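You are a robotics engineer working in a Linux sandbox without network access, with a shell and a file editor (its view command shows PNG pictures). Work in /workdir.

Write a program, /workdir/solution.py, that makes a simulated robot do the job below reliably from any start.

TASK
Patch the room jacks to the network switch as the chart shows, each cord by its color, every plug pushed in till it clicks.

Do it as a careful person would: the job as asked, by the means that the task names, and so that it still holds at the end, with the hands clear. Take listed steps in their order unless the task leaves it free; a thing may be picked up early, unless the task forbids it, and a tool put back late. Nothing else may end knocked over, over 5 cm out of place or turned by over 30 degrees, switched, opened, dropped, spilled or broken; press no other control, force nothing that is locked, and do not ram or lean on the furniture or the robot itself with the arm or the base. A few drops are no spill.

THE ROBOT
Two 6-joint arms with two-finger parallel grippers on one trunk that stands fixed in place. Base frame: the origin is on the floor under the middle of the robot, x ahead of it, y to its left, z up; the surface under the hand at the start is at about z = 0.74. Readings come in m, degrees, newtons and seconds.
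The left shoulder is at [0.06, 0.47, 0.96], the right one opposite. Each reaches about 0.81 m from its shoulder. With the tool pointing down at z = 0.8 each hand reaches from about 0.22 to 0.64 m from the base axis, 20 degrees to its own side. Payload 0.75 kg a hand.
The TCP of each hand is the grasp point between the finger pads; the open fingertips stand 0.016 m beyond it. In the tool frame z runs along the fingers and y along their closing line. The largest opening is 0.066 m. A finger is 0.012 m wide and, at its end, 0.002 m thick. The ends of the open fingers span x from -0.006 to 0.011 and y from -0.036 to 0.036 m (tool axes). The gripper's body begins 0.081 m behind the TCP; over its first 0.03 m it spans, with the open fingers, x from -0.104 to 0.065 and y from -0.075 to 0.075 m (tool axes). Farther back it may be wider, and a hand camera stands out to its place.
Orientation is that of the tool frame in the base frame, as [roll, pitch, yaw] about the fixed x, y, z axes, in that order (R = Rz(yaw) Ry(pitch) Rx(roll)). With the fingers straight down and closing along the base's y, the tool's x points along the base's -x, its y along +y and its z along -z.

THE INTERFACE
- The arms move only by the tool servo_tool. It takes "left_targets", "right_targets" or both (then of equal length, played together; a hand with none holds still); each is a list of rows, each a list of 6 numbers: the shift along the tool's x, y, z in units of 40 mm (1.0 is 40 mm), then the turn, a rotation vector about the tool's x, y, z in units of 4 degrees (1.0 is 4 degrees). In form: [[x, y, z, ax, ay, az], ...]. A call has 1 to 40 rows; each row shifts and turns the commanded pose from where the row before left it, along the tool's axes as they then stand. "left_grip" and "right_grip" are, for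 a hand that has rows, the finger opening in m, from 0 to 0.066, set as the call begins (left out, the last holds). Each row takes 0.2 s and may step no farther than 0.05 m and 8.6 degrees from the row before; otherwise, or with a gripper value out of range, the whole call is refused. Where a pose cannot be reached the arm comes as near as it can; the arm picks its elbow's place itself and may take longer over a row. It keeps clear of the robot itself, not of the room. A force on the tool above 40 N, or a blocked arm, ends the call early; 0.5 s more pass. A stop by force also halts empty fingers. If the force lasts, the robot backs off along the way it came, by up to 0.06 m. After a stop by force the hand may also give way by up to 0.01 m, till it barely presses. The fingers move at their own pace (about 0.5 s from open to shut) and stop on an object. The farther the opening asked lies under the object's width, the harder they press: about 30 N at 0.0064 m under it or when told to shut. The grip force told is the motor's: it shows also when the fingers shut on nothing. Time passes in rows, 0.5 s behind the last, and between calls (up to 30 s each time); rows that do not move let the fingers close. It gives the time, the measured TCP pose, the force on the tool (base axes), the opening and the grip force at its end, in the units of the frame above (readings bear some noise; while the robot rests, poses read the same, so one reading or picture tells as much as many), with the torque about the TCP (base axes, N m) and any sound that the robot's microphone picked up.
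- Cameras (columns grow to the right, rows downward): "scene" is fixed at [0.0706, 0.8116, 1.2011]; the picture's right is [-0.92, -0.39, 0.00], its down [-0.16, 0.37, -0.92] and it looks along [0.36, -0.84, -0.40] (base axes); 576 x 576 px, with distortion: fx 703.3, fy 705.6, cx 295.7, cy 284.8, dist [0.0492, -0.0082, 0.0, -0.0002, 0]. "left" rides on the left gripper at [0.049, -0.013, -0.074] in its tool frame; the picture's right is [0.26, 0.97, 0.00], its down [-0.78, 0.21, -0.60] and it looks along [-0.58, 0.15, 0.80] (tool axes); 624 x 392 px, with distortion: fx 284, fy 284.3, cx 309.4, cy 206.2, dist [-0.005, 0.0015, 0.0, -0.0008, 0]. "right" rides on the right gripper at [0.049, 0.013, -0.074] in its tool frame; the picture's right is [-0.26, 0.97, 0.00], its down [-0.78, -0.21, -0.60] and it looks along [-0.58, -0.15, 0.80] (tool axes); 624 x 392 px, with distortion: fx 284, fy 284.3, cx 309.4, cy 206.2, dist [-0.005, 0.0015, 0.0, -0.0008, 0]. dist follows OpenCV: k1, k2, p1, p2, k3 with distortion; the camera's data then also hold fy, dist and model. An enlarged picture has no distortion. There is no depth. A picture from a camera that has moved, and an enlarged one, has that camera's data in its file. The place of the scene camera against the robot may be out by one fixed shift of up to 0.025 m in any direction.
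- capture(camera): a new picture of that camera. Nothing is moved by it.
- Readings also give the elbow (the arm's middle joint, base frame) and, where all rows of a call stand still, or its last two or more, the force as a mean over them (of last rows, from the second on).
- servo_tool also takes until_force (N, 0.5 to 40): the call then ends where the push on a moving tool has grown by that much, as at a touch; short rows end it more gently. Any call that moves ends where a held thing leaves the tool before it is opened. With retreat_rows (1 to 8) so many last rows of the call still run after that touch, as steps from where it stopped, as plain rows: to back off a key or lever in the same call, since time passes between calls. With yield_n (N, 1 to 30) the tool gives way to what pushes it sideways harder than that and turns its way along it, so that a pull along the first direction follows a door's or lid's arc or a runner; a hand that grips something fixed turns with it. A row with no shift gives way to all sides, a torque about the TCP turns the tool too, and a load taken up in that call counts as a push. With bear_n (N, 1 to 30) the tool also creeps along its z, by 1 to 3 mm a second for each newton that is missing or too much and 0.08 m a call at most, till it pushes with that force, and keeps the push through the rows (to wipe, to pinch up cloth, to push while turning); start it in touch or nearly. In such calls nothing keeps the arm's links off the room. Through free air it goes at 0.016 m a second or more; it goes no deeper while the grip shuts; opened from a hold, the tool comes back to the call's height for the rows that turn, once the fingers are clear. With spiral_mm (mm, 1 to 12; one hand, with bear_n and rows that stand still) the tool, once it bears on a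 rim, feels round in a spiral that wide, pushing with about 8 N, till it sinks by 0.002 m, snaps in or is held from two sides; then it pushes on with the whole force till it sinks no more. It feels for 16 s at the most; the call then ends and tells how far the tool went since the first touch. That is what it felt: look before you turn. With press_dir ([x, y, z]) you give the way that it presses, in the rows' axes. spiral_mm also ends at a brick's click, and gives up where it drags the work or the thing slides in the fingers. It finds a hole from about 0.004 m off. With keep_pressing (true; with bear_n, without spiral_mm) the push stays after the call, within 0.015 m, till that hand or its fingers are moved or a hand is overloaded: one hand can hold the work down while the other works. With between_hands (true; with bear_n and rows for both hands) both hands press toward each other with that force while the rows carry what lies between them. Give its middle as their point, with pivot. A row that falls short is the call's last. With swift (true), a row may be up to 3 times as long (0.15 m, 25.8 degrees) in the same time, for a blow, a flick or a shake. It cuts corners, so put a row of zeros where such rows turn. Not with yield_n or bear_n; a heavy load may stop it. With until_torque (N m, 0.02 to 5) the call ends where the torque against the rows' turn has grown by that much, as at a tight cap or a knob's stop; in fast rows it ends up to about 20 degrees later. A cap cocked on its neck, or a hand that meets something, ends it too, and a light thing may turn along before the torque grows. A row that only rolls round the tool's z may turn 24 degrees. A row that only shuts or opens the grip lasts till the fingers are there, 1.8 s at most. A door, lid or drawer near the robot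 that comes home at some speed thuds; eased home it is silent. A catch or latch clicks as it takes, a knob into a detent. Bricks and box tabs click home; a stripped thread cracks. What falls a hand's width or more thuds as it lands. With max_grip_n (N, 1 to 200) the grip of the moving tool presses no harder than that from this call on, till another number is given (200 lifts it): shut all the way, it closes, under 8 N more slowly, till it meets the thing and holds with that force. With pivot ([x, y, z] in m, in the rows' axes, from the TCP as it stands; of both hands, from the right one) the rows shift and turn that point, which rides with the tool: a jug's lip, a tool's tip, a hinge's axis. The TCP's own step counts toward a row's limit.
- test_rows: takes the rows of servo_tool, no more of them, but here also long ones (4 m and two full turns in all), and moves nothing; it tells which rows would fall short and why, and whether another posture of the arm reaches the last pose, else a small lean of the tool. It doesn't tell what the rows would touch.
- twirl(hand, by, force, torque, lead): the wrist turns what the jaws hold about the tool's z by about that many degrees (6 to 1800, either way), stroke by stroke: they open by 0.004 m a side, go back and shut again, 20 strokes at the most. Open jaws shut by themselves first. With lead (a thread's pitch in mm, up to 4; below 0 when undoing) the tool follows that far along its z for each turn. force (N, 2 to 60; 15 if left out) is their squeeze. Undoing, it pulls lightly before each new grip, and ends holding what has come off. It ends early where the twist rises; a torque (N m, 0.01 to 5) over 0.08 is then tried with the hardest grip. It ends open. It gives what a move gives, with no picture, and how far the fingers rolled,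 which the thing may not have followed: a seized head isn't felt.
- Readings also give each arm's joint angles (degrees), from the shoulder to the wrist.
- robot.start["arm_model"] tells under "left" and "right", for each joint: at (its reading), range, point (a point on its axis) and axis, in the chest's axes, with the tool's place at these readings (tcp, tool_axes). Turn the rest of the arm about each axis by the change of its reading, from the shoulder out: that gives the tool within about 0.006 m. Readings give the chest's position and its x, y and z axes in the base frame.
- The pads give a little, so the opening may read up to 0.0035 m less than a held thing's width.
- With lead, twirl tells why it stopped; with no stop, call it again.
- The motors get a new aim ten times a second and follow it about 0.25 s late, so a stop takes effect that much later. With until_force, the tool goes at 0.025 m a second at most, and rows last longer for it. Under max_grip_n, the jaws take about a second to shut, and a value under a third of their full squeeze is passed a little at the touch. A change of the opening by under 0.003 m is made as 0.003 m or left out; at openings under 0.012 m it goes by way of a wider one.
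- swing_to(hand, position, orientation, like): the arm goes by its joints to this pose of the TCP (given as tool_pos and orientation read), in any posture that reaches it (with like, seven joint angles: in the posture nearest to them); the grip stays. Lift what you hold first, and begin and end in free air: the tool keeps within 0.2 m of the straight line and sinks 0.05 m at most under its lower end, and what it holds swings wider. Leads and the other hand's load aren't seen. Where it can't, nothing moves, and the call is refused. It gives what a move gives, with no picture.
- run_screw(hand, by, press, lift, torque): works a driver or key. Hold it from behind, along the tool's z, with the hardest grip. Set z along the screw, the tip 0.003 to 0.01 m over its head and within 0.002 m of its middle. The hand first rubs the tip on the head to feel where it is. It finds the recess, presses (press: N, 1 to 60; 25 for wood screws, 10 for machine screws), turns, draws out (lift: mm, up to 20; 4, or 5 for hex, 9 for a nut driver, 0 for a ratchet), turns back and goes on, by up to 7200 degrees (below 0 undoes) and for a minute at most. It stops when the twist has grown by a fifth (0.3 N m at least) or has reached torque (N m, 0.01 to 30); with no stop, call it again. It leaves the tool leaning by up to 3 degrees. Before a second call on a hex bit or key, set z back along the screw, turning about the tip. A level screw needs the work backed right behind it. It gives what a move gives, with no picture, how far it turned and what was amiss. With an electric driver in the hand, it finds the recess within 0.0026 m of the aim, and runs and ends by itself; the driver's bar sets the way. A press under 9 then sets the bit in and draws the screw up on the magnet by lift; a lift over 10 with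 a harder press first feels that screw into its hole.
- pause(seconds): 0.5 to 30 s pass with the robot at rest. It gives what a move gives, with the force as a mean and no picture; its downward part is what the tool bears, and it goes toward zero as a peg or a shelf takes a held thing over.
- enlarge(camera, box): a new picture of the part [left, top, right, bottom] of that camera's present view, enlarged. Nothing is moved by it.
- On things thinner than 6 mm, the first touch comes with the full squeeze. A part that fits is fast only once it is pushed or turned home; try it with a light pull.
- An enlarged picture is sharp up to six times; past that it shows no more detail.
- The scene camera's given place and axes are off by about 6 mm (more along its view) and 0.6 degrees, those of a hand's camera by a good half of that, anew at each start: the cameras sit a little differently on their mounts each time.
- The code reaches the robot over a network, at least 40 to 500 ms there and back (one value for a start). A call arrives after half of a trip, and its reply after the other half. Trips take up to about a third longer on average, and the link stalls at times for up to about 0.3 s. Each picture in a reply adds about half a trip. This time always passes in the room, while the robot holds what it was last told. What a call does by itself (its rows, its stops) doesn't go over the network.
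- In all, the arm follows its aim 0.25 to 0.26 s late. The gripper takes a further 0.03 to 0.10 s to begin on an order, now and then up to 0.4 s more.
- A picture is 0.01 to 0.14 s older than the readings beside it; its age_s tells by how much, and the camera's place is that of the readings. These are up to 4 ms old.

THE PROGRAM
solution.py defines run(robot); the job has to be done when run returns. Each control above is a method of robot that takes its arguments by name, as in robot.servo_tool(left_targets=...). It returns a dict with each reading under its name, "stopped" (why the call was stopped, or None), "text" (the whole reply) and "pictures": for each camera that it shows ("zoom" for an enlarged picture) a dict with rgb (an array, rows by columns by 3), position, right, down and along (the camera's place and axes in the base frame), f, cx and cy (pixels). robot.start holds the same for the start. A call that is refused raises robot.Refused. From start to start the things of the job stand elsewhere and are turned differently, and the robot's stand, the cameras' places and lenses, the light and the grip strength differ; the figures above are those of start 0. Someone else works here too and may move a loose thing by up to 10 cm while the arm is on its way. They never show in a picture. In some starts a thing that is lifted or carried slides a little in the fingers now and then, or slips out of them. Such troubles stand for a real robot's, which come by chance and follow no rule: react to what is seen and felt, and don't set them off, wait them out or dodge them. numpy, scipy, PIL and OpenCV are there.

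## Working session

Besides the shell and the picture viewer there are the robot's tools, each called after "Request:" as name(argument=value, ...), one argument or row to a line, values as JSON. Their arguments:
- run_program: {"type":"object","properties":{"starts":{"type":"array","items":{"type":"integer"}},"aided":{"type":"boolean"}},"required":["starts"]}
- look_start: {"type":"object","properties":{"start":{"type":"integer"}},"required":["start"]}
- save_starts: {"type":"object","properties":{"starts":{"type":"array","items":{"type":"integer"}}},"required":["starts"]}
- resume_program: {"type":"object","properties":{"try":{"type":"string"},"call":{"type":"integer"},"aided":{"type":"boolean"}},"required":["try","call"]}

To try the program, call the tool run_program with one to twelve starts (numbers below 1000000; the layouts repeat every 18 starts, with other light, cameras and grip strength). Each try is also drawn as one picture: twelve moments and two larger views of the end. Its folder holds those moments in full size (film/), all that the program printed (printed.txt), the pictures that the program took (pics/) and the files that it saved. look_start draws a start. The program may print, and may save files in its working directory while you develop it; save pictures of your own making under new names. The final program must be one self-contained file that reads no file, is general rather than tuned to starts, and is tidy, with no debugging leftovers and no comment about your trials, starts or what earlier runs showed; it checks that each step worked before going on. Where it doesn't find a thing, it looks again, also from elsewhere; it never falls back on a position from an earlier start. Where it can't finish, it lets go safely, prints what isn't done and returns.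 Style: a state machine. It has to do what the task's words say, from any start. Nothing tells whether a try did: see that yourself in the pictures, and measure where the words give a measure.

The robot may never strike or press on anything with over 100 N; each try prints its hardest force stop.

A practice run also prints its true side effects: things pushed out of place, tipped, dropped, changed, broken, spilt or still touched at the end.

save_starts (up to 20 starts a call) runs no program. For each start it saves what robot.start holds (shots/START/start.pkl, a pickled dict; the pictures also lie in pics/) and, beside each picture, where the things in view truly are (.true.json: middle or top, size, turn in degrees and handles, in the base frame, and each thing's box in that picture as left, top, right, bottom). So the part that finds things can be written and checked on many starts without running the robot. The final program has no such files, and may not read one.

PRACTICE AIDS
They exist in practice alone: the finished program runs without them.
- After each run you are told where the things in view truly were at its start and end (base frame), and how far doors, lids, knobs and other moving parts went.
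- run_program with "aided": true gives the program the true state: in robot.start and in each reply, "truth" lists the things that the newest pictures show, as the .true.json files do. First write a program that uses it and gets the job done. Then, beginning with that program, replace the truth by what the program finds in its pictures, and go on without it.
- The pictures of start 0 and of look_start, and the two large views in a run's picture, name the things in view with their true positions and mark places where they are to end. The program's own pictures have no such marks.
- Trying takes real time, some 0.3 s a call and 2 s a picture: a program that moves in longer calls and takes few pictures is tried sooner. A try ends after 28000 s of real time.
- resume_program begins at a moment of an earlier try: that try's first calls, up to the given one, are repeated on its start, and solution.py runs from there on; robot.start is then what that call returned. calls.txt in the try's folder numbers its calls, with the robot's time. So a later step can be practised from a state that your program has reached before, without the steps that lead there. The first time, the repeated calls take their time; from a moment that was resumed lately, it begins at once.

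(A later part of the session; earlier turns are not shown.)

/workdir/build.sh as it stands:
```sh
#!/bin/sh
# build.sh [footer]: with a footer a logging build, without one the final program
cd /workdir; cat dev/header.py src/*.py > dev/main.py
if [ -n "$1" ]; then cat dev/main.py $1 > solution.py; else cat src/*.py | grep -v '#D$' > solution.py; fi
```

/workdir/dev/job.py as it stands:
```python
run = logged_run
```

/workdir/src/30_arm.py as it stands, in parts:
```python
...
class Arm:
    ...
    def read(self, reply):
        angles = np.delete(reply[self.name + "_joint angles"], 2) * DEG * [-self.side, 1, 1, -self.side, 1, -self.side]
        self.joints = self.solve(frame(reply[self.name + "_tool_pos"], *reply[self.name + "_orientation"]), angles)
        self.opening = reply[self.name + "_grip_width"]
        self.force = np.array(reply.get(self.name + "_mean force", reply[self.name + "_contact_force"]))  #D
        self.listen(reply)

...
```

```bash
cd /workdir; cat src/40_plan.py
```

```text
# ---------------------------------------------------------------- planning

# Sections of a finger (z, front x, back x, thickness) and the rest of the hand, in tool axes.
FINGER_SECTIONS = np.array([[-80, -20, 20, 42], [-45, -20, 20, 40], [-26, -16, 21, 33], [-18, -12, 18, 24],
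                            [-7, -8, 15, 14], [16, 0, 10, 2.5]]) * MM
HAND_BODY = np.vstack([grid([-45, -10, 25], np.linspace(-80, 80, 5), [-81, -111]), grid([-104], [-25, 25], [-90, -111]),
                       grid([35, 65], [-35, 0, 35], [-62, -95]), grid([-25, 25], [-25, 25], [-140, -170, -200])]) * MM
TRUNK = (np.array([[-0.3, -0.7, 0], [0.168, 0.7, 0.842]]),
         np.array([[-0.3, 0.36, 0], [0.16, 0.7, 1.0]]), np.array([[-0.3, -0.7, 0], [0.16, -0.36, 1.0]]))
NEAREST_X = 0.245
SAFE_Z = 0.88
HOVER = 60 * MM
CARRY_Z = JACK_Z + 27 * MM
STANDOFF = 35 * MM
LEAST_MARGIN = 2.0
EASY_REACH = 0.52
TAUT = 0.8
MOST_SPIN = 74

# What the closed fingers may read with the boot, the cone or the cord between them; a raised cord is wedged in above the tips.
ON_BOOT, ON_CONE, ON_CORD = (10.3 * MM, 14.6 * MM), (3.5 * MM, 14.6 * MM), (-1 * MM, 6.5 * MM)

# A plug's pose leaves out its roll. One that isn't sure has only been inferred from the run of so much of its cord.
Plug = namedtuple("Plug", "colour pose roll sure length", defaults=(0.0, True, CORD_LENGTH))
# tool and spot (what the fingers aim at) are poses in the plug's frame; held is the plug's pose in the tool frame.
# The grasp suits a plug with the given roll, and so many rolls evenly spaced around (0 for any). It rolls it on by the spin.
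Grasp = namedtuple("Grasp", "tool held opening widths cost roll sides spin spot", defaults=(0, 0, 0, np.eye(4)))
# A plan with a resting place lays the plug down there; one without takes it into the jack.
Plan = namedtuple("Plan", "arm plug jack grasp resting cost")
# The fingers come down so far back and aside of the spot, and draw it back by the retreat before they lift it.
# With a parting height they come down shut, and open only at that height to part the cords that hang over the spot.
Way = namedtuple("Way", "back aside parting retreat")


def finger_skin():
    heights = np.concatenate([np.arange(16, -30, -4), np.arange(-34, -81, -9)]) * MM
    front, back, thickness = (np.interp(heights, FINGER_SECTIONS[:, 0], column) for column in FINGER_SECTIONS.T[1:])
    return np.vstack([np.column_stack([front + share * (back - front), thickness, heights]) for share in np.linspace(0, 1, 4)])


FINGER_SKIN = finger_skin()


def hand_points(opening):
    return np.vstack([finger_points(FINGER_SKIN, side, opening) for side in (1, -1)] + [HAND_BODY])


def fingertips_at(tool, place):
    """The tool pose, shifted so that the middle between the fingers' ends is at the place."""
    return shifted(tool, place - apply(tool, BETWEEN_TIPS))


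def touching(tool, opening):
    """The tool pose (frame of a lying plug), raised or lowered till the hand touches the table."""
    return shifted(tool, (0, 0, BOOT[0, 2] - apply(tool, hand_points(opening))[:, 2].min()))


def boot_grasp(pitch, roll=0, turn=0, opening=22 * MM, skew=0, sides=1):
    """A firm hold on the boot's flat sides. A hand that is rolled or skewed against the plug turns it as it shuts."""
    middle = np.array([-10 * MM, 0, 0])
    level = touching(fingertips_at(leaning(middle, turn, pitch), middle), opening)
    tool = touching(frame(middle, roll, 0, skew) @ frame(-middle) @ level, opening)
    cost = abs(pitch - 24) / 8 + (roll / 14.5) ** 2 + turn / 60 + abs(22 - opening / MM) / 2
    return Grasp(tool, inverse(level), opening, ON_BOOT, cost, roll, sides)


def cone_pinch(roll, turn, spin=0):
    """A hold on the round cone, which stays as it lies however the hand leans aside."""
    def tool(lean, opening):
        pose = frame(roll=lean) @ leaning((0, 0, 0), turn)
        return touching(fingertips_at(pose, np.array([-33 * MM, 0, 0]) + 5 * MM * pose[:3, 2]), opening)

    cost = 4.5 + abs(roll + spin / 2) / 10 + turn / 180
    return Grasp(tool(roll, 16 * MM), inverse(tool(roll + spin, 7.5 * MM)), 16 * MM, ON_CONE, cost, spin=spin)


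def cord_pinch(roll, pitch, turn):
    """A hold on a cord that lies on the table, in the frame of the spot that is pinched."""
    tool = fingertips_at(frame(roll=roll) @ leaning((0, 0, 0), turn, pitch), (0, 0, 0))
    cost = 7 + (roll / 14) ** 2 + abs(pitch) / 20 + turn / 180
    return Grasp(touching(tool, 16 * MM), inverse(touching(tool, 4 * MM)), 16 * MM, ON_CORD, cost)


def mismatch(grasp, roll):
    """How badly a plug's roll suits the grasp; up to 1 the fingers turn it straight."""
    return abs(wrap((roll - grasp.roll) * grasp.sides)) / max(grasp.sides, 1) / 32


PITCHES = (18, 25, 32, 38)
PLAIN_GRASPS = [boot_grasp(pitch) for pitch in PITCHES]
INSERTING_GRASPS = (PLAIN_GRASPS
                    + [boot_grasp(pitch, roll, 0, 20 * MM) for pitch in PITCHES for roll in (0, 8, -8, 16, -16, 22, -22, 28, -28, 36, -36)]
                    + [boot_grasp(pitch, 0, 0, (22 + abs(skew) / 3) * MM, skew) for pitch in PITCHES for skew in (12, -12, 24, -24)])
MOVING_GRASPS = ([boot_grasp(pitch, 0, turn, sides=4) for pitch in (0, 18, 32) for turn in (0, 180)]
                 + [boot_grasp(pitch, roll, turn, 20 * MM, sides=4) for pitch in (0, 18, 34) for roll in (13, -13, 26, -26) for turn in (0, 180)]
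                 + [cone_pinch(roll, turn) for roll in (0, 15, -15, 24, -24, 32, -32, 40, -40) for turn in (0, 180)])
CORD_PINCHES = [cord_pinch(*angles) for angles in itertools.product((0, 16, -16), (0, 25, -20), (0, 180))]


def backed_off(tool, length):
    return tool @ frame((0, 0, -length))


def jack_pose(panel, jack):
    return panel @ frame((0, JACK_Y[jack], 0))


def plug_in(jack, depth, across=(0, 0)):
    """The pose of a plug whose tip is this deep in a jack of the given pose."""
    return jack @ frame((depth - NOSE[1, 0], *across))


def carrying_way(tool, held, end):
    """Tool poses that lift a held plug, carry it over what lies about and lower it at the end pose."""
    raised = [shifted(plug, (0, 0, CARRY_Z - plug[2, 3])) for plug in (levelled(tool @ held), end)]
    return [plug @ inverse(held) for plug in (*raised, end)]


def peephole(arm, tool):
    """A pose high up from which the camera looks down the way that the fingers take to the tool pose."""
    upright = leaning((0, 0, 0), facing(tool), 10)
    for share in (1.0, 0.6, 0.3, 0.0):
        turn = to_vector(inverse(upright) @ tool @ frame(pitch=20)) * [0, 0, 0, share, share, share]
        pose = upright @ from_vector(turn)
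        eye, sight = apply(pose, arm.mount[:3, 3]), apply(pose @ frame(pitch=-20), (0, 0, 1))
        pose[:3, 3] = apply(tool, BETWEEN_TIPS) + sight * (SAFE_Z + eye[2] - TABLE_Z) / sight[2] - eye
        if arm.margin([pose]) > 4:
            break
    return pose


def displaced(spot, back, aside=0.0):
    """A pose, moved back and aside over the table."""
    return shifted(spot, levelled(spot)[:3, :3] @ (-back, aside, min(back, 2.5 * MM)))


def lying(plug):
    """The pose of a plug, laid flat on the table."""
    level = levelled(plug)
    return shifted(level, (0, 0, LYING_Z - level[2, 3]))


def lies_flat(plug):
    return abs(pitch_of(plug)) < 1 and plug[2, 3] < LYING_Z + 1 * MM


def loose_plug(colour, seen):
    """A plug as it was seen. One that seems to lie nearly flat is taken to do so, and none reaches into the table."""
    rise, pitch = levelled(seen)[2, 3] - LYING_Z, pitch_of(seen)
    if abs(pitch) < 7 and rise < 9 * MM:
        return Plug(colour, lying(seen), roll_of(seen))
    rise = max(rise, (25 * abs(np.sin(pitch * DEG)) - 2.5) * MM)
    return Plug(colour, shifted(turned(lying(seen), pitch=pitch), (0, 0, rise)), roll_of(seen))


def cheapest(plans):
    return min((plan for plan in plans if plan), key=lambda plan: plan.cost, default=None)


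class Table:
    """What lies before the panel, and the moves that this leaves room for."""

    def __init__(self, arms, calibration):
        self.arms, self.calibration = arms, calibration
        self.plugs, self.filled, self.tried, self.top = [], {}, [], None
        # For each jack, where its plug lay last.
        self.places = {}

    @property
    def panel(self):
        return self.calibration.panel

    def others(self, plug):
        return [other for other in self.plugs if other is not plug]

    def at_jack(self, jack, depth):
        return plug_in(jack_pose(self.panel, jack), depth)

    def seated(self, colour):
        """The poses of the plugs of this colour that are in their jacks."""
        return [self.at_jack(jack, SEATED_DEPTH) for jack, each in self.filled.items() if each == colour]

    def unseen(self, colour):
        return 2 - len(self.seated(colour)) - sum(plug.colour == colour for plug in self.plugs)

    def inferred(self, colour):
        """The plugs of this colour that haven't been seen, as far as their cord leads to them."""
        known, found = self.seated(colour) + [plug.pose for plug in self.plugs if plug.colour == colour] or [None], []
        for _ in range(self.unseen(colour)):
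            end = self.top.far_end(colour, found[-1].pose if found else known[-1])
            if end:
                found.append(Plug(colour, end[0], sure=False, length=end[1]))
        return found

    # ---- costs

    def room(self, pose, grasp, filled):
        """How far the hand, and the plug that it draws out from the pose, stay from fixed things."""
        parts = [(hand_points(grasp.opening), (0, 12, 30, 60))]
        if grasp.widths != ON_CORD:
            parts.append((apply(grasp.held, grid(np.arange(-36, 13, 8), [-6, 6], [-6, 6]) * MM), (30, 45, 60)))
        points = [apply(backed_off(pose @ grasp.tool, length * MM), part) for part, lengths in parts for length in lengths]
        return self.clearance(np.vstack(points), filled)

    def clearance(self, points, filled):
        local = apply(inverse(self.panel), points)
        boxes = [box_of(ROOM_JACKS), box_of(SWITCH_JACKS), PLATE]
        boxes += [PLUG_BODY + [SEATED_DEPTH - NOSE[1, 0], JACK_Y[jack], 0] for jack in filled]
        return min(min(distance_to_box(local, box).min() for box in boxes),
                   min(distance_to_box(points, box).min() for box in TRUNK))

    def hindrance(self, plug, grasp, others, filled):
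        """A cost for how awkward it is to take the plug so; None where it can't be done."""
        pose, askew = plug.pose, mismatch(grasp, plug.roll)
        room = self.room(pose, grasp, filled) if askew <= 1 and (plug.sure or grasp.widths == ON_CORD) else -1
        if room < (-2 * MM if grasp.widths == ON_CONE else 1.5 * MM):
            return None
        tool = pose @ grasp.tool
        if apply(tool, HAND_BODY)[:, 2].min() < TABLE_Z + 8 * MM:
            return None
        fingers = apply(tool, hand_points(grasp.opening))
        tips = apply(tool, grid([0, 5, 10], [-1, 1], [16]) * [MM, grasp.opening / 2 + 1.2 * MM, MM])
        cost = grasp.cost + (3 + 3 * (abs(plug.roll) > 15)) * askew ** 2 + max(0, 6 - room / MM) + 2 * self.top.clutter(tips)
        for other in others:
            if distance(other.pose, tool) < 0.1:
                gaps = [min(distance_to_box(points, part).min() for part in (NOSE, BOOT, CONE))
                        for points in (apply(inverse(other.pose), fingers), apply(inverse(other.pose), tips) * [1, 1, 0])]
                cost += 0.6 * max(0, 1 - gaps[0] / MM) + 12 * ramp(gaps[1], 1.5 * MM, -1 * MM)
        return cost

    @staticmethod
    def strain(arm, tool, held, end):
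        """A cost for how near its joints' ends the arm comes in a carry; None where it can't be done."""
        drawn = backed_off(tool, HOVER)
        way = [tool, drawn] + carrying_way(drawn, held, end)
        way.append(backed_off(way[-1], HOVER))
        if arm.margin(way) < LEAST_MARGIN:
            return None
        track = arm.track(arm.joints_for(tool), way[1:], 60 * MM)
        turn = wrap(np.diff([facing(arm.forward(joints)) for joints in track])).sum()
        margin = joint_margin(track)
        if margin < LEAST_MARGIN or abs(turn) > 185:
            return None
        return max(0, 10 - margin) / 3 + 30 * max(0, np.linalg.norm(arm.wrist(tool)) - EASY_REACH)

    def tries(self, plug):
        """The plans that have been tried with a plug that lay there."""
        return [plan for plan in self.tried if plan.plug.colour == plug.colour and distance(plan.plug.pose, plug.pose) < 20 * MM]

    def doubt(self, arm, plug, grasp):
        """A cost for how much a grasp is like those that have been tried."""
        def alike(other):
            return np.linalg.norm(to_vector(inverse(other.tool) @ grasp.tool) / spread(15, 12)) < 1

        return sum((2 + 4 * alike(plan.grasp)) * (plan.arm is arm) + 4 * (plan.grasp.widths == grasp.widths) for plan in self.tries(plug))

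    # ---- plans

    def pushers(self, jack, grasps):
        """The arms and grasps with which a plug can be pushed into the jack, as (cost, arm, grasp).
        A stretched arm pushes badly."""
        found = []
        for arm, grasp in itertools.product(self.arms, grasps):
            tool = self.at_jack(jack, SEATED_DEPTH + 5 * MM) @ inverse(grasp.held)
            reserve, reach = arm.margin([tool]), np.linalg.norm(arm.wrist(tool))
            if reserve > LEAST_MARGIN:
                tries = sum(plan.jack == jack and plan.arm is arm and np.allclose(plan.grasp.held, grasp.held) for plan in self.tried)
                found.append((max(0, 10 - reserve) / 2 + 90 * max(0, reach - EASY_REACH) + tries, arm, grasp))
        return found

    def insertion(self, plug, others, jack, pushers):
        """The best plan to take a plug straight into its jack, or None."""
        options, best = [], None
        for cost, arm, grasp in pushers:
            tight = self.hindrance(plug, grasp, others, self.filled) if arm.margin([plug.pose @ grasp.tool]) > LEAST_MARGIN else None
            if tight is not None:
                options.append(Plan(arm, plug, jack, grasp, None, cost + tight + self.doubt(arm, plug, grasp)))
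        for plan in sorted(options, key=lambda plan: plan.cost):
            if best and plan.cost >= best.cost:
                break
            strain = self.strain(plan.arm, plug.pose @ plan.grasp.tool, plan.grasp.held, self.at_jack(jack, -STANDOFF))
            if strain is not None:
                best = cheapest([best, plan._replace(cost=plan.cost + strain)])
        return best

    def vanity(self, plug, jack, places):
        """A cost for each place, for how near it is to those where this jack's plug was laid in vain."""
        vain = [plan.resting for plan in self.tried if plan.jack == jack and plan.resting is not None
                and distance(plan.plug.pose, plug.pose) > 20 * MM]
        return sum((4 * ramp(np.linalg.norm(places - pose[:3, 3], axis=1), 0.12, 0.03) for pose in vain), 0 * places[:, 0])

    def resting_places(self, plug, jack):
        """Places on the table for a plug, as (cost, pose), the nearer and clearer ones first. It should lie clear of the panel
< truncated lines 296-297 >
...-0.28, 0.281, 0.02), [LYING_Z - JACK_Z])
        local = local[apply(self.panel, local)[:, 0] > NEAREST_X]
        places, loose = apply(self.panel, local), not self.seated(plug.colour)
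        costs = (12 * np.linalg.norm(places - plug.pose[:3, 3], axis=1) + 80 * np.maximum(0, local[:, 0] + 0.115)
                 + 10 * np.linalg.norm(places - self.at_jack(jack, -0.1)[:3, 3], axis=1)
                 + 30 * loose * np.maximum(0, 0.03 - apply(inverse(plug.pose), places)[:, 0]) + self.vanity(plug, jack, places))
        footprint = np.vstack([grid(np.arange(-42, 19, 4), np.arange(-9, 10, 3), [0]), grid([-16, -12, -8, -4], [-15, -12, 12, 15], [0])]) * MM
        before, options = heading(plug.pose), []
        for yaw in before - np.copysign(1, before) * np.arange(-50 * (abs(before) < 60), abs(before) + 55, 25):
            clutter = self.top.clutter(places[:, None] + apply(frame(yaw=yaw), footprint))
            trail = 0.12 * np.cos(yaw * DEG) - local[:, 0]
            extra = 40 * clutter + (abs(yaw - before) / 50) ** 2 + (60 if loose else 20) * np.maximum(0, trail + 0.06 - TABLE_DEPTH)
            options += [(cost, frame(place, yaw=yaw)) for cost, place in zip(costs + extra, places)]
        return sorted(options, key=lambda option: option[0])

    def slack(self, plug, grasp, resting):
        """Whether the cord is long enough for the resting place, without pulling at its other plug."""
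        spot = resting @ inverse(grasp.held)
        return all(distance(spot, anchor) < 0.65 * (plug.length - distance(spot, resting)) for anchor in self.seated(plug.colour))

    def can_lay(self, arm, grasp, resting):
        """Whether the arm reaches the resting place, with the hand over the table and room to open it."""
        tool = resting @ inverse(grasp.held)
        return (apply(inverse(self.panel), tool[:3, 3])[0] > 20 * MM - TABLE_DEPTH and arm.margin([tool]) > 5
                and self.room(resting, grasp._replace(tool=inverse(grasp.held), opening=36 * MM), self.filled) > 4 * MM)

    def pull(self, plug, jack, holds):
        """The best plan to haul in a cord that hangs from its jack over the table's edge, or None:
        it is pulled along the panel till it is nearly taut."""
        options = []
        for anchor, (extra, arm, grasp) in itertools.product(self.seated(plug.colour), holds):
            root, span = apply(lying(anchor), (CONE[0, 0], 0, 0)), TAUT * (plug.length - distance(grasp.spot, np.eye(4)))
            for yaw in np.outer((1, -1), np.arange(75, 131, 6)).ravel():
                spot = frame(root, yaw=heading(self.panel) + yaw) @ frame((span, 0, 0))
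                x, y, _ = apply(inverse(self.panel), spot[:3, 3])
                resting = lying(spot @ inverse(grasp.spot))
                if x < -60 * MM and abs(y) < 0.3 and spot[0, 3] > NEAREST_X:
                    cost = extra - 25 * x + 10 * abs(y - JACK_Y[jack]) + self.vanity(plug, jack, resting[None, :3, 3]).sum()
                    options.append(Plan(arm, plug, jack, grasp, resting, cost))
        for plan in sorted(options, key=lambda plan: plan.cost):
            if (self.can_lay(plan.arm, plan.grasp, plan.resting)
                    and self.strain(plan.arm, plug.pose @ plan.grasp.tool, plan.grasp.held, plan.resting) is not None):
                return plan
        return None

    def next_step(self, plug, others, jack, pushers):
        """The best plan for a plug that has been laid down, or None: into its jack, or else to be rolled where it lies."""
        if not plug.roll:
            return self.insertion(plug, others, jack, pushers)
        return cheapest(Plan(arm, plug, jack, grasp, plug.pose, cost + abs(plug.roll) / 9)
                        for cost, arm, grasp in self.holds(plug, others, self.rolling_pinches(plug, jack)) if self.can_lay(arm, grasp, plug.pose))

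    def relay(self, plug, jack, holds):
        """The best plan to lay a plug where the next step can be taken, or None.
        The holds are (cost, arm, grasp), the best first."""
        pushers, best, weighed = self.pushers(jack, PLAIN_GRASPS), None, 0
        for cost, resting in self.resting_places(plug, jack) * bool(holds and pushers):
            if weighed == 60 or (best and cost + holds[0][0] + min(each[0] for each in pushers) + 1.5 > best.cost):
                break
            if not any(arm.margin([resting @ grasp.tool]) > 8 for _, arm, grasp in pushers):
                continue
            able = ((extra, arm, grasp) for extra, arm, grasp in holds if self.slack(plug, grasp, resting) and self.can_lay(arm, grasp, resting))
            for extra, arm, grasp in itertools.islice(able, 3):
                strain = self.strain(arm, plug.pose @ grasp.tool, grasp.held, resting)
                if strain is not None:
                    laid = Plug(plug.colour, resting, wrap(90 * round((plug.roll + grasp.spin) / 90)))
                    onward = self.next_step(laid, self.others(plug), jack, pushers)
                    best = cheapest([best, onward and Plan(arm, plug, jack, grasp, resting, cost + extra + strain + onward.cost)])
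                    weighed += bool(onward)
                    break
        return best

    def tail_pinches(self, plug):
        """Grasps of the cord behind a plug, where no other cord lies near."""
        surroundings, grasps = grid(np.arange(-12, 13, 3), np.arange(-12, 13, 3), [0]) * MM, []
        for pose, along in self.top.tail(plug.colour, plug.pose, self.seated(plug.colour), plug.length):
            spot = inverse(plug.pose) @ pose
            cost = (along / (25 * MM) + (along / (70 * MM)) ** 2 + 30 * self.top.clutter(apply(pose, surroundings), plug.colour)
                    + 8 * ramp(apply(inverse(self.panel), pose[:3, 3])[0] + TABLE_DEPTH, 40 * MM, 0))
            grasps += [pinch._replace(tool=spot @ pinch.tool, held=pinch.held @ inverse(pose) @ lying(plug.pose), cost=pinch.cost + cost, spot=spot)
                       for pinch in CORD_PINCHES]
        return grasps

    def rolling_pinches(self, plug, jack):
        """Grasps that roll a plug upright the shorter way, or the other way round where its twisted cord has rolled it back."""
        def effort(way):
            return (-way * plug.roll) % 360 + 100 * sum(plan.jack == jack and plan.grasp.spin * way > 0
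                                                        and abs(wrap(plan.plug.roll - plug.roll)) < 40 for plan in self.tried)

        way = min((1, -1), key=effort)
        spin = way * min(MOST_SPIN, (-way * plug.roll) % 360)
        return [cone_pinch(lean - spin / 2, turn, spin) for lean in (0, 7, -7) for turn in (0, 180)]

    def holds(self, plug, others, grasps):
        """The best of these ways to take hold of a plug only to move it, as (cost, arm, grasp)."""
        holds = []
        for grasp in grasps:
            tight, tool = self.hindrance(plug, grasp, others, self.filled), plug.pose @ grasp.tool
            for arm in self.arms * (tight is not None):
                margin = arm.margin([tool, backed_off(tool, HOVER)])
                if margin > LEAST_MARGIN:
                    holds.append((tight + max(0, 10 - margin) / 3 + self.doubt(arm, plug, grasp), arm, grasp))
        return sorted(holds, key=lambda hold: hold[0])[:14]

    def remedy(self, plug, jack):
        """The best plan for a plug that can't well be taken into its jack as it lies, or None."""
        holds = self.holds(plug, self.others(plug), MOVING_GRASPS + self.tail_pinches(plug))
        if plug.sure:
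            rolling = self.holds(plug, self.others(plug), self.rolling_pinches(plug, jack)) if abs(plug.roll) > 25 else []
            return cheapest(self.relay(plug, jack, each) for each in (holds, rolling))
        hanging = apply(inverse(self.panel), plug.pose[:3, 3])[0] < 50 * MM - TABLE_DEPTH
        first, second = (self.pull, self.relay) if hanging else (self.relay, self.pull)
        return first(plug, jack, holds) or second(plug, jack, holds)

    def way_in(self, plan, view, spot):
        """The Way to the spot that is to be gripped, from a peephole view of it; None if cords are in the way everywhere.
        Cords that lie across the spot are passed from behind, and plugged ones that hang along it are parted."""
        arm, grasp, tool = plan.arm, plan.grasp, inverse(plan.grasp.spot) @ plan.grasp.tool
        cords, foreign = view.cords(COLOURS), view.cords(set(COLOURS) - {plan.plug.colour})
        along, heights = np.linspace(-2, 12, 8) * MM, np.array([16, 4]) * MM
        parting = (BOOT[1, 2] + 1.5 * MM - apply(tool, BETWEEN_TIPS)[2]) / -tool[2, 2]
        ends = grid(along, np.outer([-1, 1], grasp.opening / 2 + np.array([0, 2.5]) * MM).ravel(), heights)
        gap = grid(along, np.linspace(-0.5, 0.5, 9) * grasp.opening, heights)
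        shut = grid(along, np.linspace(-4, 4, 5) * MM, TIP_FRONT[2] - parting - np.arange(0, 37, 12) * MM)

        def share(image, pose, points):
            return sample(image, view.project(apply(inverse(arm.pose) @ pose, points))).mean()

        def free_to(back, aside):
            pose = displaced(spot, back, aside)
            return (self.room(pose, grasp._replace(tool=tool), self.filled) > 3 * MM
                    and arm.margin([pose @ tool, backed_off(pose @ tool, HOVER)]) > LEAST_MARGIN)

        def in_the_way(way):
            landed = displaced(spot, way.back, way.aside) @ tool
            if way.parting:
                return 2 * share(foreign, landed, shut) + 0.3 * share(foreign, landed, shut * [1, 2, 1])
            return share(cords, landed, ends) + 3 * share(foreign, landed, gap)

        tries, ways = len(self.tries(plan.plug)), []
        farthest = 0 if grasp.widths == ON_CORD else 60 * MM + apply(tool, BETWEEN_TIPS)[0]
        may_part = tries > 2 or any(colour != plan.plug.colour for colour in self.filled.values())
        for aside in np.arange(-28, 29, 4) * MM if may_part else [0]:
            backs = [0] * (not aside) + list(itertools.takewhile(lambda back: free_to(back, aside), np.arange(0 if aside else 6, 43, 6) * MM))
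            ways += [Way(back, aside, height, backs[-1]) for back in backs if back <= farthest
                     for height in [0] * (not aside) + [parting] * may_part]
        way = min(ways, key=lambda way: in_the_way(way) + 2.5 * way.back + 0.04 * (way.back > 0) + 4 * abs(way.aside) + 0.1 * (way.parting > 0))
        covered = share(foreign, spot, grid(np.arange(-24, 15, 2), [-4, 4], [6]) * MM) > 0.04
        note("  way in", (np.array(way) / MM).round(), round(float(in_the_way(way)), 2), "plain", round(float(min(in_the_way(w) for w in ways if not w.parting)), 2), covered)  #D
        snap("way", view, [(apply(inverse(arm.pose) @ displaced(spot, way.back, way.aside) @ tool, shut if way.parting else ends), (255, 255, 255))])  #D
        if in_the_way(way) > 0.12 + 0.1 * max(0, tries - 4):
            return None
        return way if covered or way.back or way.parting or grasp.widths == ON_CORD else way._replace(retreat=0)

    def shadow(self, plug, jack):
        """How much harder the other plugs are to take once this jack is filled."""
        def cost(other, filled):
            costs = [self.hindrance(other, grasp, self.others(other), filled) for grasp in INSERTING_GRASPS[::3] + MOVING_GRASPS
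                     if max(arm.margin([other.pose @ grasp.tool]) for arm in self.arms) > LEAST_MARGIN]
            return min([each for each in costs if each is not None], default=60)

        beneath = [other for other in self.others(plug) if distance(other.pose, self.at_jack(jack, 0)) < 0.14]
        return sum(cost(other, [*self.filled, jack]) - cost(other, self.filled) for other in beneath)

    def pairs(self, colour, jacks):
        """The loose plugs of a colour, each with the jack that leaves the cord uncrossed.
        That only shows while the cord lies as it was found; later each plug is told by its place."""
        plugs, known = [plug for plug in self.plugs if plug.colour == colour], all(jack in self.places for jack in jacks)

        def misfit(plug, jack):
            side = next((apply(inverse(plug.pose), other.pose[:3, 3])[1] for other in plugs if other is not plug), heading(plug.pose))
            return distance(plug.pose, self.places[jack]) if known else side if jack == min(jacks) else -side

        pairs = min((list(zip(plugs, order)) for order in itertools.permutations(jacks)), key=lambda pairs: sum(misfit(*pair) for pair in pairs))
        self.places.update((jack, plug.pose) for plug, jack in pairs)
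        return pairs

    def burdened(self):
        """The colours of the cords on which another loose cord lies, to be dragged along with them."""
        covers = {plug.colour: self.top.covers(plug.colour, plug.pose) for plug in self.plugs}
        note("  covers", {c: (np.array(list(v.values())) / MM).round().tolist() for c, v in covers.items()})  #D
        return {lower for lower, upper in itertools.permutations(covers, 2)
                if not self.seated(upper) and covers[lower][upper] > covers[upper][lower] + 4 * MM}

    def delay(self, plug, jack, jacks, burdened):
        """How well this step can wait. Plugs near the panel go before plugged cords hang over them, and upper cords before
        lower ones. A cord's first plug is the one that turns away from the second as it turns to the panel."""
        before_panel = -apply(inverse(self.panel), plug.pose[:3, 3])[0]
        delay = 60 * before_panel + self.shadow(plug, jack)
        if self.tried and self.tried[-1].jack == jack and not self.tries(plug):
            delay -= 15
        if len(jacks) == 1:
            return delay + (25 if burdened else -8 * (before_panel < 0.14))
        return delay + 4 * burdened + 20 * (jack != (max(jacks) if heading(plug.pose) > 0 else min(jacks)))

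    def next_plan(self, chart):
        """The step to take next, or None if no plug can be reached."""
        steps, best, burdened = [], None, self.burdened()
        for colour, ends in chart.items():
            jacks = [jack for jack in ends if jack not in self.filled]
            steps += [(self.delay(plug, jack, jacks, colour in burdened), plug, jack) for plug, jack in self.pairs(colour, jacks)]
        for delay, plug, jack in sorted(steps, key=lambda step: step[0]):
            if best and delay >= best.cost:
                break
            plan = self.insertion(plug, self.others(plug), jack, self.pushers(jack, INSERTING_GRASPS))
            if not plan or plan.cost > 12:
                relay = self.remedy(plug, jack)
                plan = cheapest([plan, relay and relay._replace(cost=relay.cost + 3)])
            best = cheapest([best, plan and plan._replace(cost=delay + max(0, plan.cost - 8) / 3)])
            note("   option", plug.colour, rpy(inverse(self.panel) @ plug.pose)[[0, 1, 5]], jack, round(delay, 1), plan and (round(plan.cost, 1), plan.resting is not None))  #D
        return best
```

```bash
cd /workdir; ./build.sh dev/job.py; python3 -c "import ast;ast.parse(open('solution.py').read())"; mkdir -p old/src_035; cp src/* old/src_035/; cat src/30_arm.py; sed -n 280,322p src/50_job.py
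```

```text
# ---------------------------------------------------------------- arms

UPPER_ARM, FOREARM, HAND = np.array([0.0596, 0, 0.3]), 0.3, 0.2
JOINT_LOW = np.array([-172, -100, 16, -140, 10, -170]) * DEG
JOINT_HIGH = np.array([172, 68.5, 172, 140, 122, 170]) * DEG
JOINT_STIFFNESS = np.array([155, 220, 400, 52, 120, 30])
# The arm's weight is shared by elbow, wrist and TCP. Sag and loaded play are per metre of its lever.
WEIGHT_SHARES = np.array([0.157, 0.572, 0.271])
JOINT_SAG = np.array([0, 3.11, 1.59, 6.95, 3.58, 0]) * DEG
JOINT_PLAY = np.array([0.147, 0.429, 0.514, 0.08, 0.172, 0.085]) * DEG
LOADED_PLAY = np.array([0, 1.593, -0.545, 0, 0, 0]) * DEG
LEAST_JOINT_STEP = 0.025 * DEG
FINGERS_DOWN = np.diag([-1.0, 1.0, -1.0, 1.0])
WIDE_OPEN = 66 * MM


class Setback(Exception):
    """A step didn't work out."""


class Snag(Setback):
    """The hand, or what it holds, is caught on something."""


def leaning(position, yaw=0.0, pitch=0.0):
    """A tool pose with the fingers down, leaning by the pitch toward the heading given as yaw."""
    return frame(position, 0, -pitch, yaw) @ FINGERS_DOWN


def facing(tool):
    """The heading of a tool pose, as leaning takes it."""
    return np.arctan2(-tool[0, 1], tool[1, 1]) / DEG


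def turn_y(angle):
    return np.array([[np.cos(angle), 0, np.sin(angle)], [0, 1, 0], [-np.sin(angle), 0, np.cos(angle)]])


def turn_z(angle):
    return np.array([[np.cos(angle), -np.sin(angle), 0], [np.sin(angle), np.cos(angle), 0], [0, 0, 1]])


def joint_margin(joints):
    return np.minimum(joints - JOINT_LOW, JOINT_HIGH - joints).min() / DEG


class Arm:
    """An arm with its hand camera. Poses are true ones: its readings, less their known errors."""

    def __init__(self, robot, name):
        self.robot, self.name, self.side = robot, name, 1 if name == "left" else -1
        start = robot.start
        self.shoulder = np.add(start["chest position"], start["arm_model"][name]["point"][1]).round(2)
        self.errors, self.clicked = np.zeros(12), False
        self.read(start)
        self.command = self.joints + self.slack(self.joints)[0]
        picture = start["pictures"][name]
        self.mount = inverse(self.forward(self.joints)) @ camera_pose(picture)
        self.cast = View(picture, self.mount, self.opening).finger_cast()
        self.mount = inverse(fit_fingers([self.view_of(picture)])[0]) @ self.mount
        self.lens = self.view_of(picture)

    def read(self, reply):
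        angles = np.delete(reply[self.name + "_joint angles"], 2) * DEG * [-self.side, 1, 1, -self.side, 1, -self.side]
        self.joints = self.solve(frame(reply[self.name + "_tool_pos"], *reply[self.name + "_orientation"]), angles)
        self.opening = reply[self.name + "_grip_width"]
        self.force = np.array(reply.get(self.name + "_mean force", reply[self.name + "_contact_force"]))  #D
        self.listen(reply)

    def listen(self, reply):
        heard = [line for line in reply["text"].splitlines() if line.startswith("heard")]
        self.clicked |= any("snap" in line or "click" in line for line in heard)
        return reply

    # ---- kinematics

    def forward(self, joints):
        base = turn_z(joints[0])
        forearm = base @ turn_y(joints[1] + joints[2])
        pose = np.eye(4)
        pose[:3, :3] = forearm @ turn_z(joints[3]) @ turn_y(joints[4]) @ turn_z(joints[5])
        pose[:3, 3] = self.shoulder + base @ turn_y(joints[1]) @ UPPER_ARM + FOREARM * forearm[:, 2] + HAND * pose[:3, 2]
        return pose

    def wrist(self, pose):
        return pose[:3, 3] - HAND * pose[:3, 2] - self.shoulder

    def solve(self, pose, like=None):
        """The joint angles of a pose as it is read, with the wrist bent down or nearest to the given angles."""
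        wrist = self.wrist(pose)
        upper, crank = np.linalg.norm(UPPER_ARM), np.arctan2(UPPER_ARM[0], UPPER_ARM[2])
        bend = np.arccos(np.clip((wrist @ wrist - upper ** 2 - FOREARM ** 2) / (2 * upper * FOREARM), -1, 1))
        waist = np.arctan2(wrist[1], wrist[0])
        lift = np.arctan2(np.hypot(*wrist[:2]), wrist[2]) - np.arctan2(FOREARM * np.sin(bend), upper + FOREARM * np.cos(bend))
        hand = (turn_z(waist) @ turn_y(lift + bend)).T @ pose[:3, :3]
        joints = np.array([waist, lift - crank, bend + crank, np.arctan2(hand[1, 2], hand[0, 2]),
                           np.arccos(np.clip(hand[2, 2], -1, 1)), np.arctan2(hand[2, 1], -hand[2, 0])])
        if like is None:
            return joints
        flipped = joints * [1, 1, 1, 1, -1, 1] + [0, 0, 0, np.pi, 0, np.pi]
        return like + min((wrap((each - like) / DEG) * DEG for each in (joints, flipped)), key=np.linalg.norm)

    def pose_at(self, joints, errors):
        return self.forward(joints + errors[:6]) @ from_vector(errors[6:])

    def joints_for(self, pose, like=None):
        like = None if like is None else like + self.errors[:6]
        return self.solve(pose @ inverse(from_vector(self.errors[6:])), like) - self.errors[:6]

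    @property
    def pose(self):
        return self.pose_at(self.joints, self.errors)

    def margin(self, poses):
        """How far, in degrees, the joints stay within their ranges at all of the poses."""
        return joint_margin(np.array([self.joints_for(pose) for pose in poses]))

    def slack(self, joints):
        """How far each joint hangs behind its command by weight, and how far friction lets it trail besides."""
        def height(angles):
            pose = self.forward(angles)
            return WEIGHT_SHARES @ [(turn_y(angles[1]) @ UPPER_ARM)[2], self.wrist(pose)[2], pose[2, 3]]

        levers = slopes(height, joints)
        return JOINT_SAG * levers, JOINT_PLAY + LOADED_PLAY * abs(levers)

    def track(self, start, goals, step):
        """Joint angles that take the TCP along straight lines through the goals, the wrist turning evenly."""
        track = [start]
        for goal in goals:
            start, end = track[-1], self.joints_for(goal, track[-1])
            if abs(end - start).max() > 25 * DEG:
                end = self.joints_for(goal)
            origin = self.pose_at(start, self.errors)[:3, 3]
            count = int(np.ceil(max(np.linalg.norm(goal[:3, 3] - origin) / step, abs(end - start).max() / DEG / 7, 1)))
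            for share in np.arange(1, count + 1) / count:
                between = start + share * (end - start)
                pose = self.pose_at(between, self.errors)
                pose[:3, 3] = origin + share * (goal[:3, 3] - origin)
                track.append(self.joints_for(pose, between))
        return np.array(track)

    # ---- moving

    def play(self, commands, grip=None):
        """Sends the arm through these commands (joint angles), a row each. Tells whether all of them ran."""
        poses = [self.forward(joints) for joints in [self.command, *commands]]
        rows = []
        for before, after in zip(poses, poses[1:]):
            change = to_vector(inverse(before) @ after)
            count = int(max(1, np.ceil(np.linalg.norm(change[:3]) / 0.048), np.ceil(np.linalg.norm(change[3:]) / DEG / 8.4)))
            between = [before @ from_vector(change * k / count) for k in range(count + 1)]
            rows += [(to_vector(inverse(a) @ b) / spread(40, 4)).round(6).tolist() for a, b in zip(between, between[1:])]
        options = {} if grip is None else {self.name + "_grip": float(grip)}
        for first in range(0, len(rows), 40):
            reply = self.robot.servo_tool(**{self.name + "_targets": rows[first:first + 40]}, **options)
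            self.read(reply)
            if reply["stopped"] or "out of reach" in reply["text"]:
                self.command = self.joints + (0 if reply["stopped"] else self.slack(self.joints)[0])
                return False
        self.command = self.solve(poses[-1], self.joints)
        return True

    def travel(self, *goals, step=30 * MM, free=True, grip=None):
        """Moves along straight lines through the goals, each joint led by its sag and its play.
        At the end the play is taken out of the command again, so that the arm doesn't creep on."""
        origin, reached, way, commands = self.pose, self.joints, np.zeros(6), []
        for joints in self.track(self.joints, goals, step)[1:]:
            moving = abs(joints - reached) > LEAST_JOINT_STEP
            new_way = np.where(moving, np.sign(joints - reached), way)
            sag, play = self.slack(joints)
            if step <= 10 * MM and (new_way != way).any():
                commands.append(reached + sag + 0.85 * new_way * play)
            way, reached = new_way, np.where(moving, joints, reached)
            commands.append(np.minimum(reached + sag + way * play, JOINT_HIGH + 1.4 * DEG))
        if not self.play(commands + commands[-1:] * 2 + [reached + sag], grip):
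            raise Snag(f"the {self.name} arm's move was cut short")
        note("   travel", self.name, "miss", ((self.pose - goals[-1])[:3, 3] / MM).round(1), "lag", ((self.joints - reached) / DEG).round(2), self.force.round())  #D
        if free:
            # After a short move the model knows the arm's place about as well as a reading does.
            doubt = distance(origin, goals[-1]) / (60 * MM) + distance(self.pose, goals[-1]) / (4 * MM)
            self.joints = reached + min(1.0, 0.2 + doubt) * (self.joints - reached)
            self.command = self.joints + sag

    def press(self, goals, forces):
        """Pushes at each goal in turn with its force (base axes). The joints are unequally soft, so each is led
        by its own share of the load: a command that only lay deeper would also push sideways."""
        joints, commands = self.joints, []
        for goal, force in zip(goals, forces):
            before, joints = joints, self.joints_for(goal, joints)
            ahead = self.joints_for(shifted(goal, MM * unit(force)), joints) - before
            sag, play = self.slack(joints)
            load = slopes(lambda angles: self.forward(angles)[:3, 3] @ force, joints)
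            commands.append(joints + sag + np.clip(ahead / LEAST_JOINT_STEP, -1, 1) * play + load / JOINT_STIFFNESS)
        return self.play(commands + commands[-1:] * 3)

    def relax(self):
        return self.play([self.joints + self.slack(self.joints)[0]] * 3)

    def grip(self, opening):
        self.play([self.command] * 4, opening)

    # ---- looking

    def view_of(self, picture):
        return View(picture, self.mount, self.opening, self.cast)

    def look(self):
        return self.view_of(self.listen(self.robot.capture(camera=self.name))["pictures"][self.name])

    def look_closely(self, points):
        """An enlarged view of the points (tool frame)."""
        view = self.lens
        pixels = view.project(points)
        low, high = np.maximum(pixels.min(0), 0), np.minimum(pixels.max(0), view.size)
        size = view.size * np.clip(((high - low) / view.size).max(), 1 / 6, 1)
        corner = np.clip((low + high - size) / 2, 0, view.size - size)
        box = [int(round(value)) for value in (*corner, *(corner + size))]
        return self.view_of(self.listen(self.robot.enlarge(camera=self.name, box=box))["pictures"]["zoom"])


class Calibration:
    """Learns the panel's place and each arm's reading errors from what the hand cameras see."""

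    ARM_SPREAD = np.concatenate([np.full(6, 2 * DEG), spread(4, 1.5)])

    def __init__(self, arms, panel):
        self.arms = arms
        self.state = np.concatenate([panel[:2, 3], [heading(panel) * DEG], np.zeros(24)])
        self.covariance = np.diag(np.concatenate([[0.1, 0.1, 10 * DEG], self.ARM_SPREAD, self.ARM_SPREAD]) ** 2)
        self.last_joints = {arm: arm.joints for arm in arms}

    @staticmethod
    def panel_in(state):
        return frame((state[0], state[1], JACK_Z), yaw=state[2] / DEG)

    @property
    def panel(self):
        return self.panel_in(self.state)

    def learn_panel(self, arm, seen, middle, deviations):
        """Takes in the panel's pose in the tool frame, as it was seen around the middle (panel frame)."""
        self.learn(arm, lambda tool, panel: to_vector(inverse(panel @ frame(middle)) @ tool @ seen @ frame(middle)), deviations)

    def learn_height(self, arm, seen):
        """Takes in the pose, in the tool frame, of a plug that lies on the table."""
        self.learn(arm, lambda tool, _: apply(tool @ seen, BOOT.mean(0))[2:] - LYING_Z, np.array([3 * MM]))

    def learn(self, arm, misfit_of, deviations):
        first = 3 + 12 * self.arms.index(arm)
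        own = slice(first, first + 12)

        def misfit(state):
            return misfit_of(arm.pose_at(arm.joints, state[own]), self.panel_in(state))

        note("   calib misfit", arm.name, (misfit(self.state) / spread(1, 1)[:len(deviations)]).round(1))  #D
        moved = min(1.0, np.linalg.norm(arm.joints - self.last_joints[arm]) / (30 * DEG))
        self.last_joints[arm] = arm.joints
        self.covariance[own, own] += moved * np.diag((0.07 * self.ARM_SPREAD) ** 2)
        state = self.state
        for _ in range(2):
            jacobian = slopes(misfit, state).T
            doubt = jacobian @ self.covariance @ jacobian.T + np.diag(deviations ** 2)
            gain = self.covariance @ jacobian.T @ np.linalg.inv(doubt)
            state = self.state - gain @ (misfit(state) + jacobian @ (self.state - state))
        self.state, self.covariance = state, self.covariance - gain @ jacobian @ self.covariance
        for index, each in enumerate(self.arms):
            each.errors = state[3 + 12 * index:15 + 12 * index]
        self.held = pose

    def sight_jack(self, wide, deviations):
        """Measures where the jack is, if it lies within this distance of where it is expected. Tells whether it was seen."""
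        arm, pose = self.arm, inverse(self.arm.pose) @ self.jack
        view = arm.look_closely(apply(pose, grid([0], [-1, 1], [-0.6, 1.1]) * (wide + 14 * MM)))
        view.hide(apply(self.held, corners(part)) for part in (NOSE, BOOT))
        seen, rating = match_jack(view, pose, wide)
        seen, share, count = fit_pose([view], jack_outline(self.plan.jack, self.empty_jacks), seen, deviations, (1.0, 0.6, 0.3, 0.3))
        note("  jack", rpy(inverse(pose) @ seen), round(rating, 2), round(share, 2), count)  #D
        snap("jack", view, [(apply(seen, np.vstack([e.points for e in jack_outline(self.plan.jack, self.empty_jacks)(view, seen)])), (0, 0, 255))])  #D
        if rating < 0.4 or share < 0.55 or count < 15:
            return False
        seen = arm.pose @ seen
        self.jack = frame(seen[:3, 3], roll=np.arcsin(seen[2, 1]) / DEG, yaw=heading(seen))
        return True

    # ---- states

    def find_panel(self):
        for x, z, pitch in ((0.32, 0.92, 40), (0.28, 0.96, 30), (0.38, 0.90, 40)):
            for arm, y in itertools.product(self.arms, (0.15, 0.02, 0.32)):
                self.bring(arm, leaning((x, y * arm.side, z), 0, pitch))
                view = arm.look()
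                seen = search_panel(view, arm.pose)
                if seen is not None:
                    self.calibration = Calibration(self.arms, arm.pose @ seen)
                    self.table = Table(self.arms, self.calibration)
                    self.learn_panel(view, seen, 0)
                    return self.calibrate
        return self.withdraw

    def calibrate(self):
        """Each arm looks at the panel from several sides, to learn the errors of its readings."""
        for arm in self.nearest_first:
            self.bring(arm, self.lookout(arm, (-0.14, 0, 0.13), 0, 40))
            view = arm.look()
            seen = search_panel(view, arm.pose)
            if seen is not None:
                self.learn_panel(view, seen, 0)
            for place, yaw, pitch in (((-0.09, 0.05, 0.07), 0, 20), ((-0.12, 0.15, 0.08), -35, 10),
                                      ((-0.11, 0, 0.08), 30, 15), ((-0.19, 0.05, 0.12), 0, 15)):
                arm.travel(self.lookout(arm, np.multiply(place, (1, arm.side, 1)), yaw * arm.side, pitch))
```

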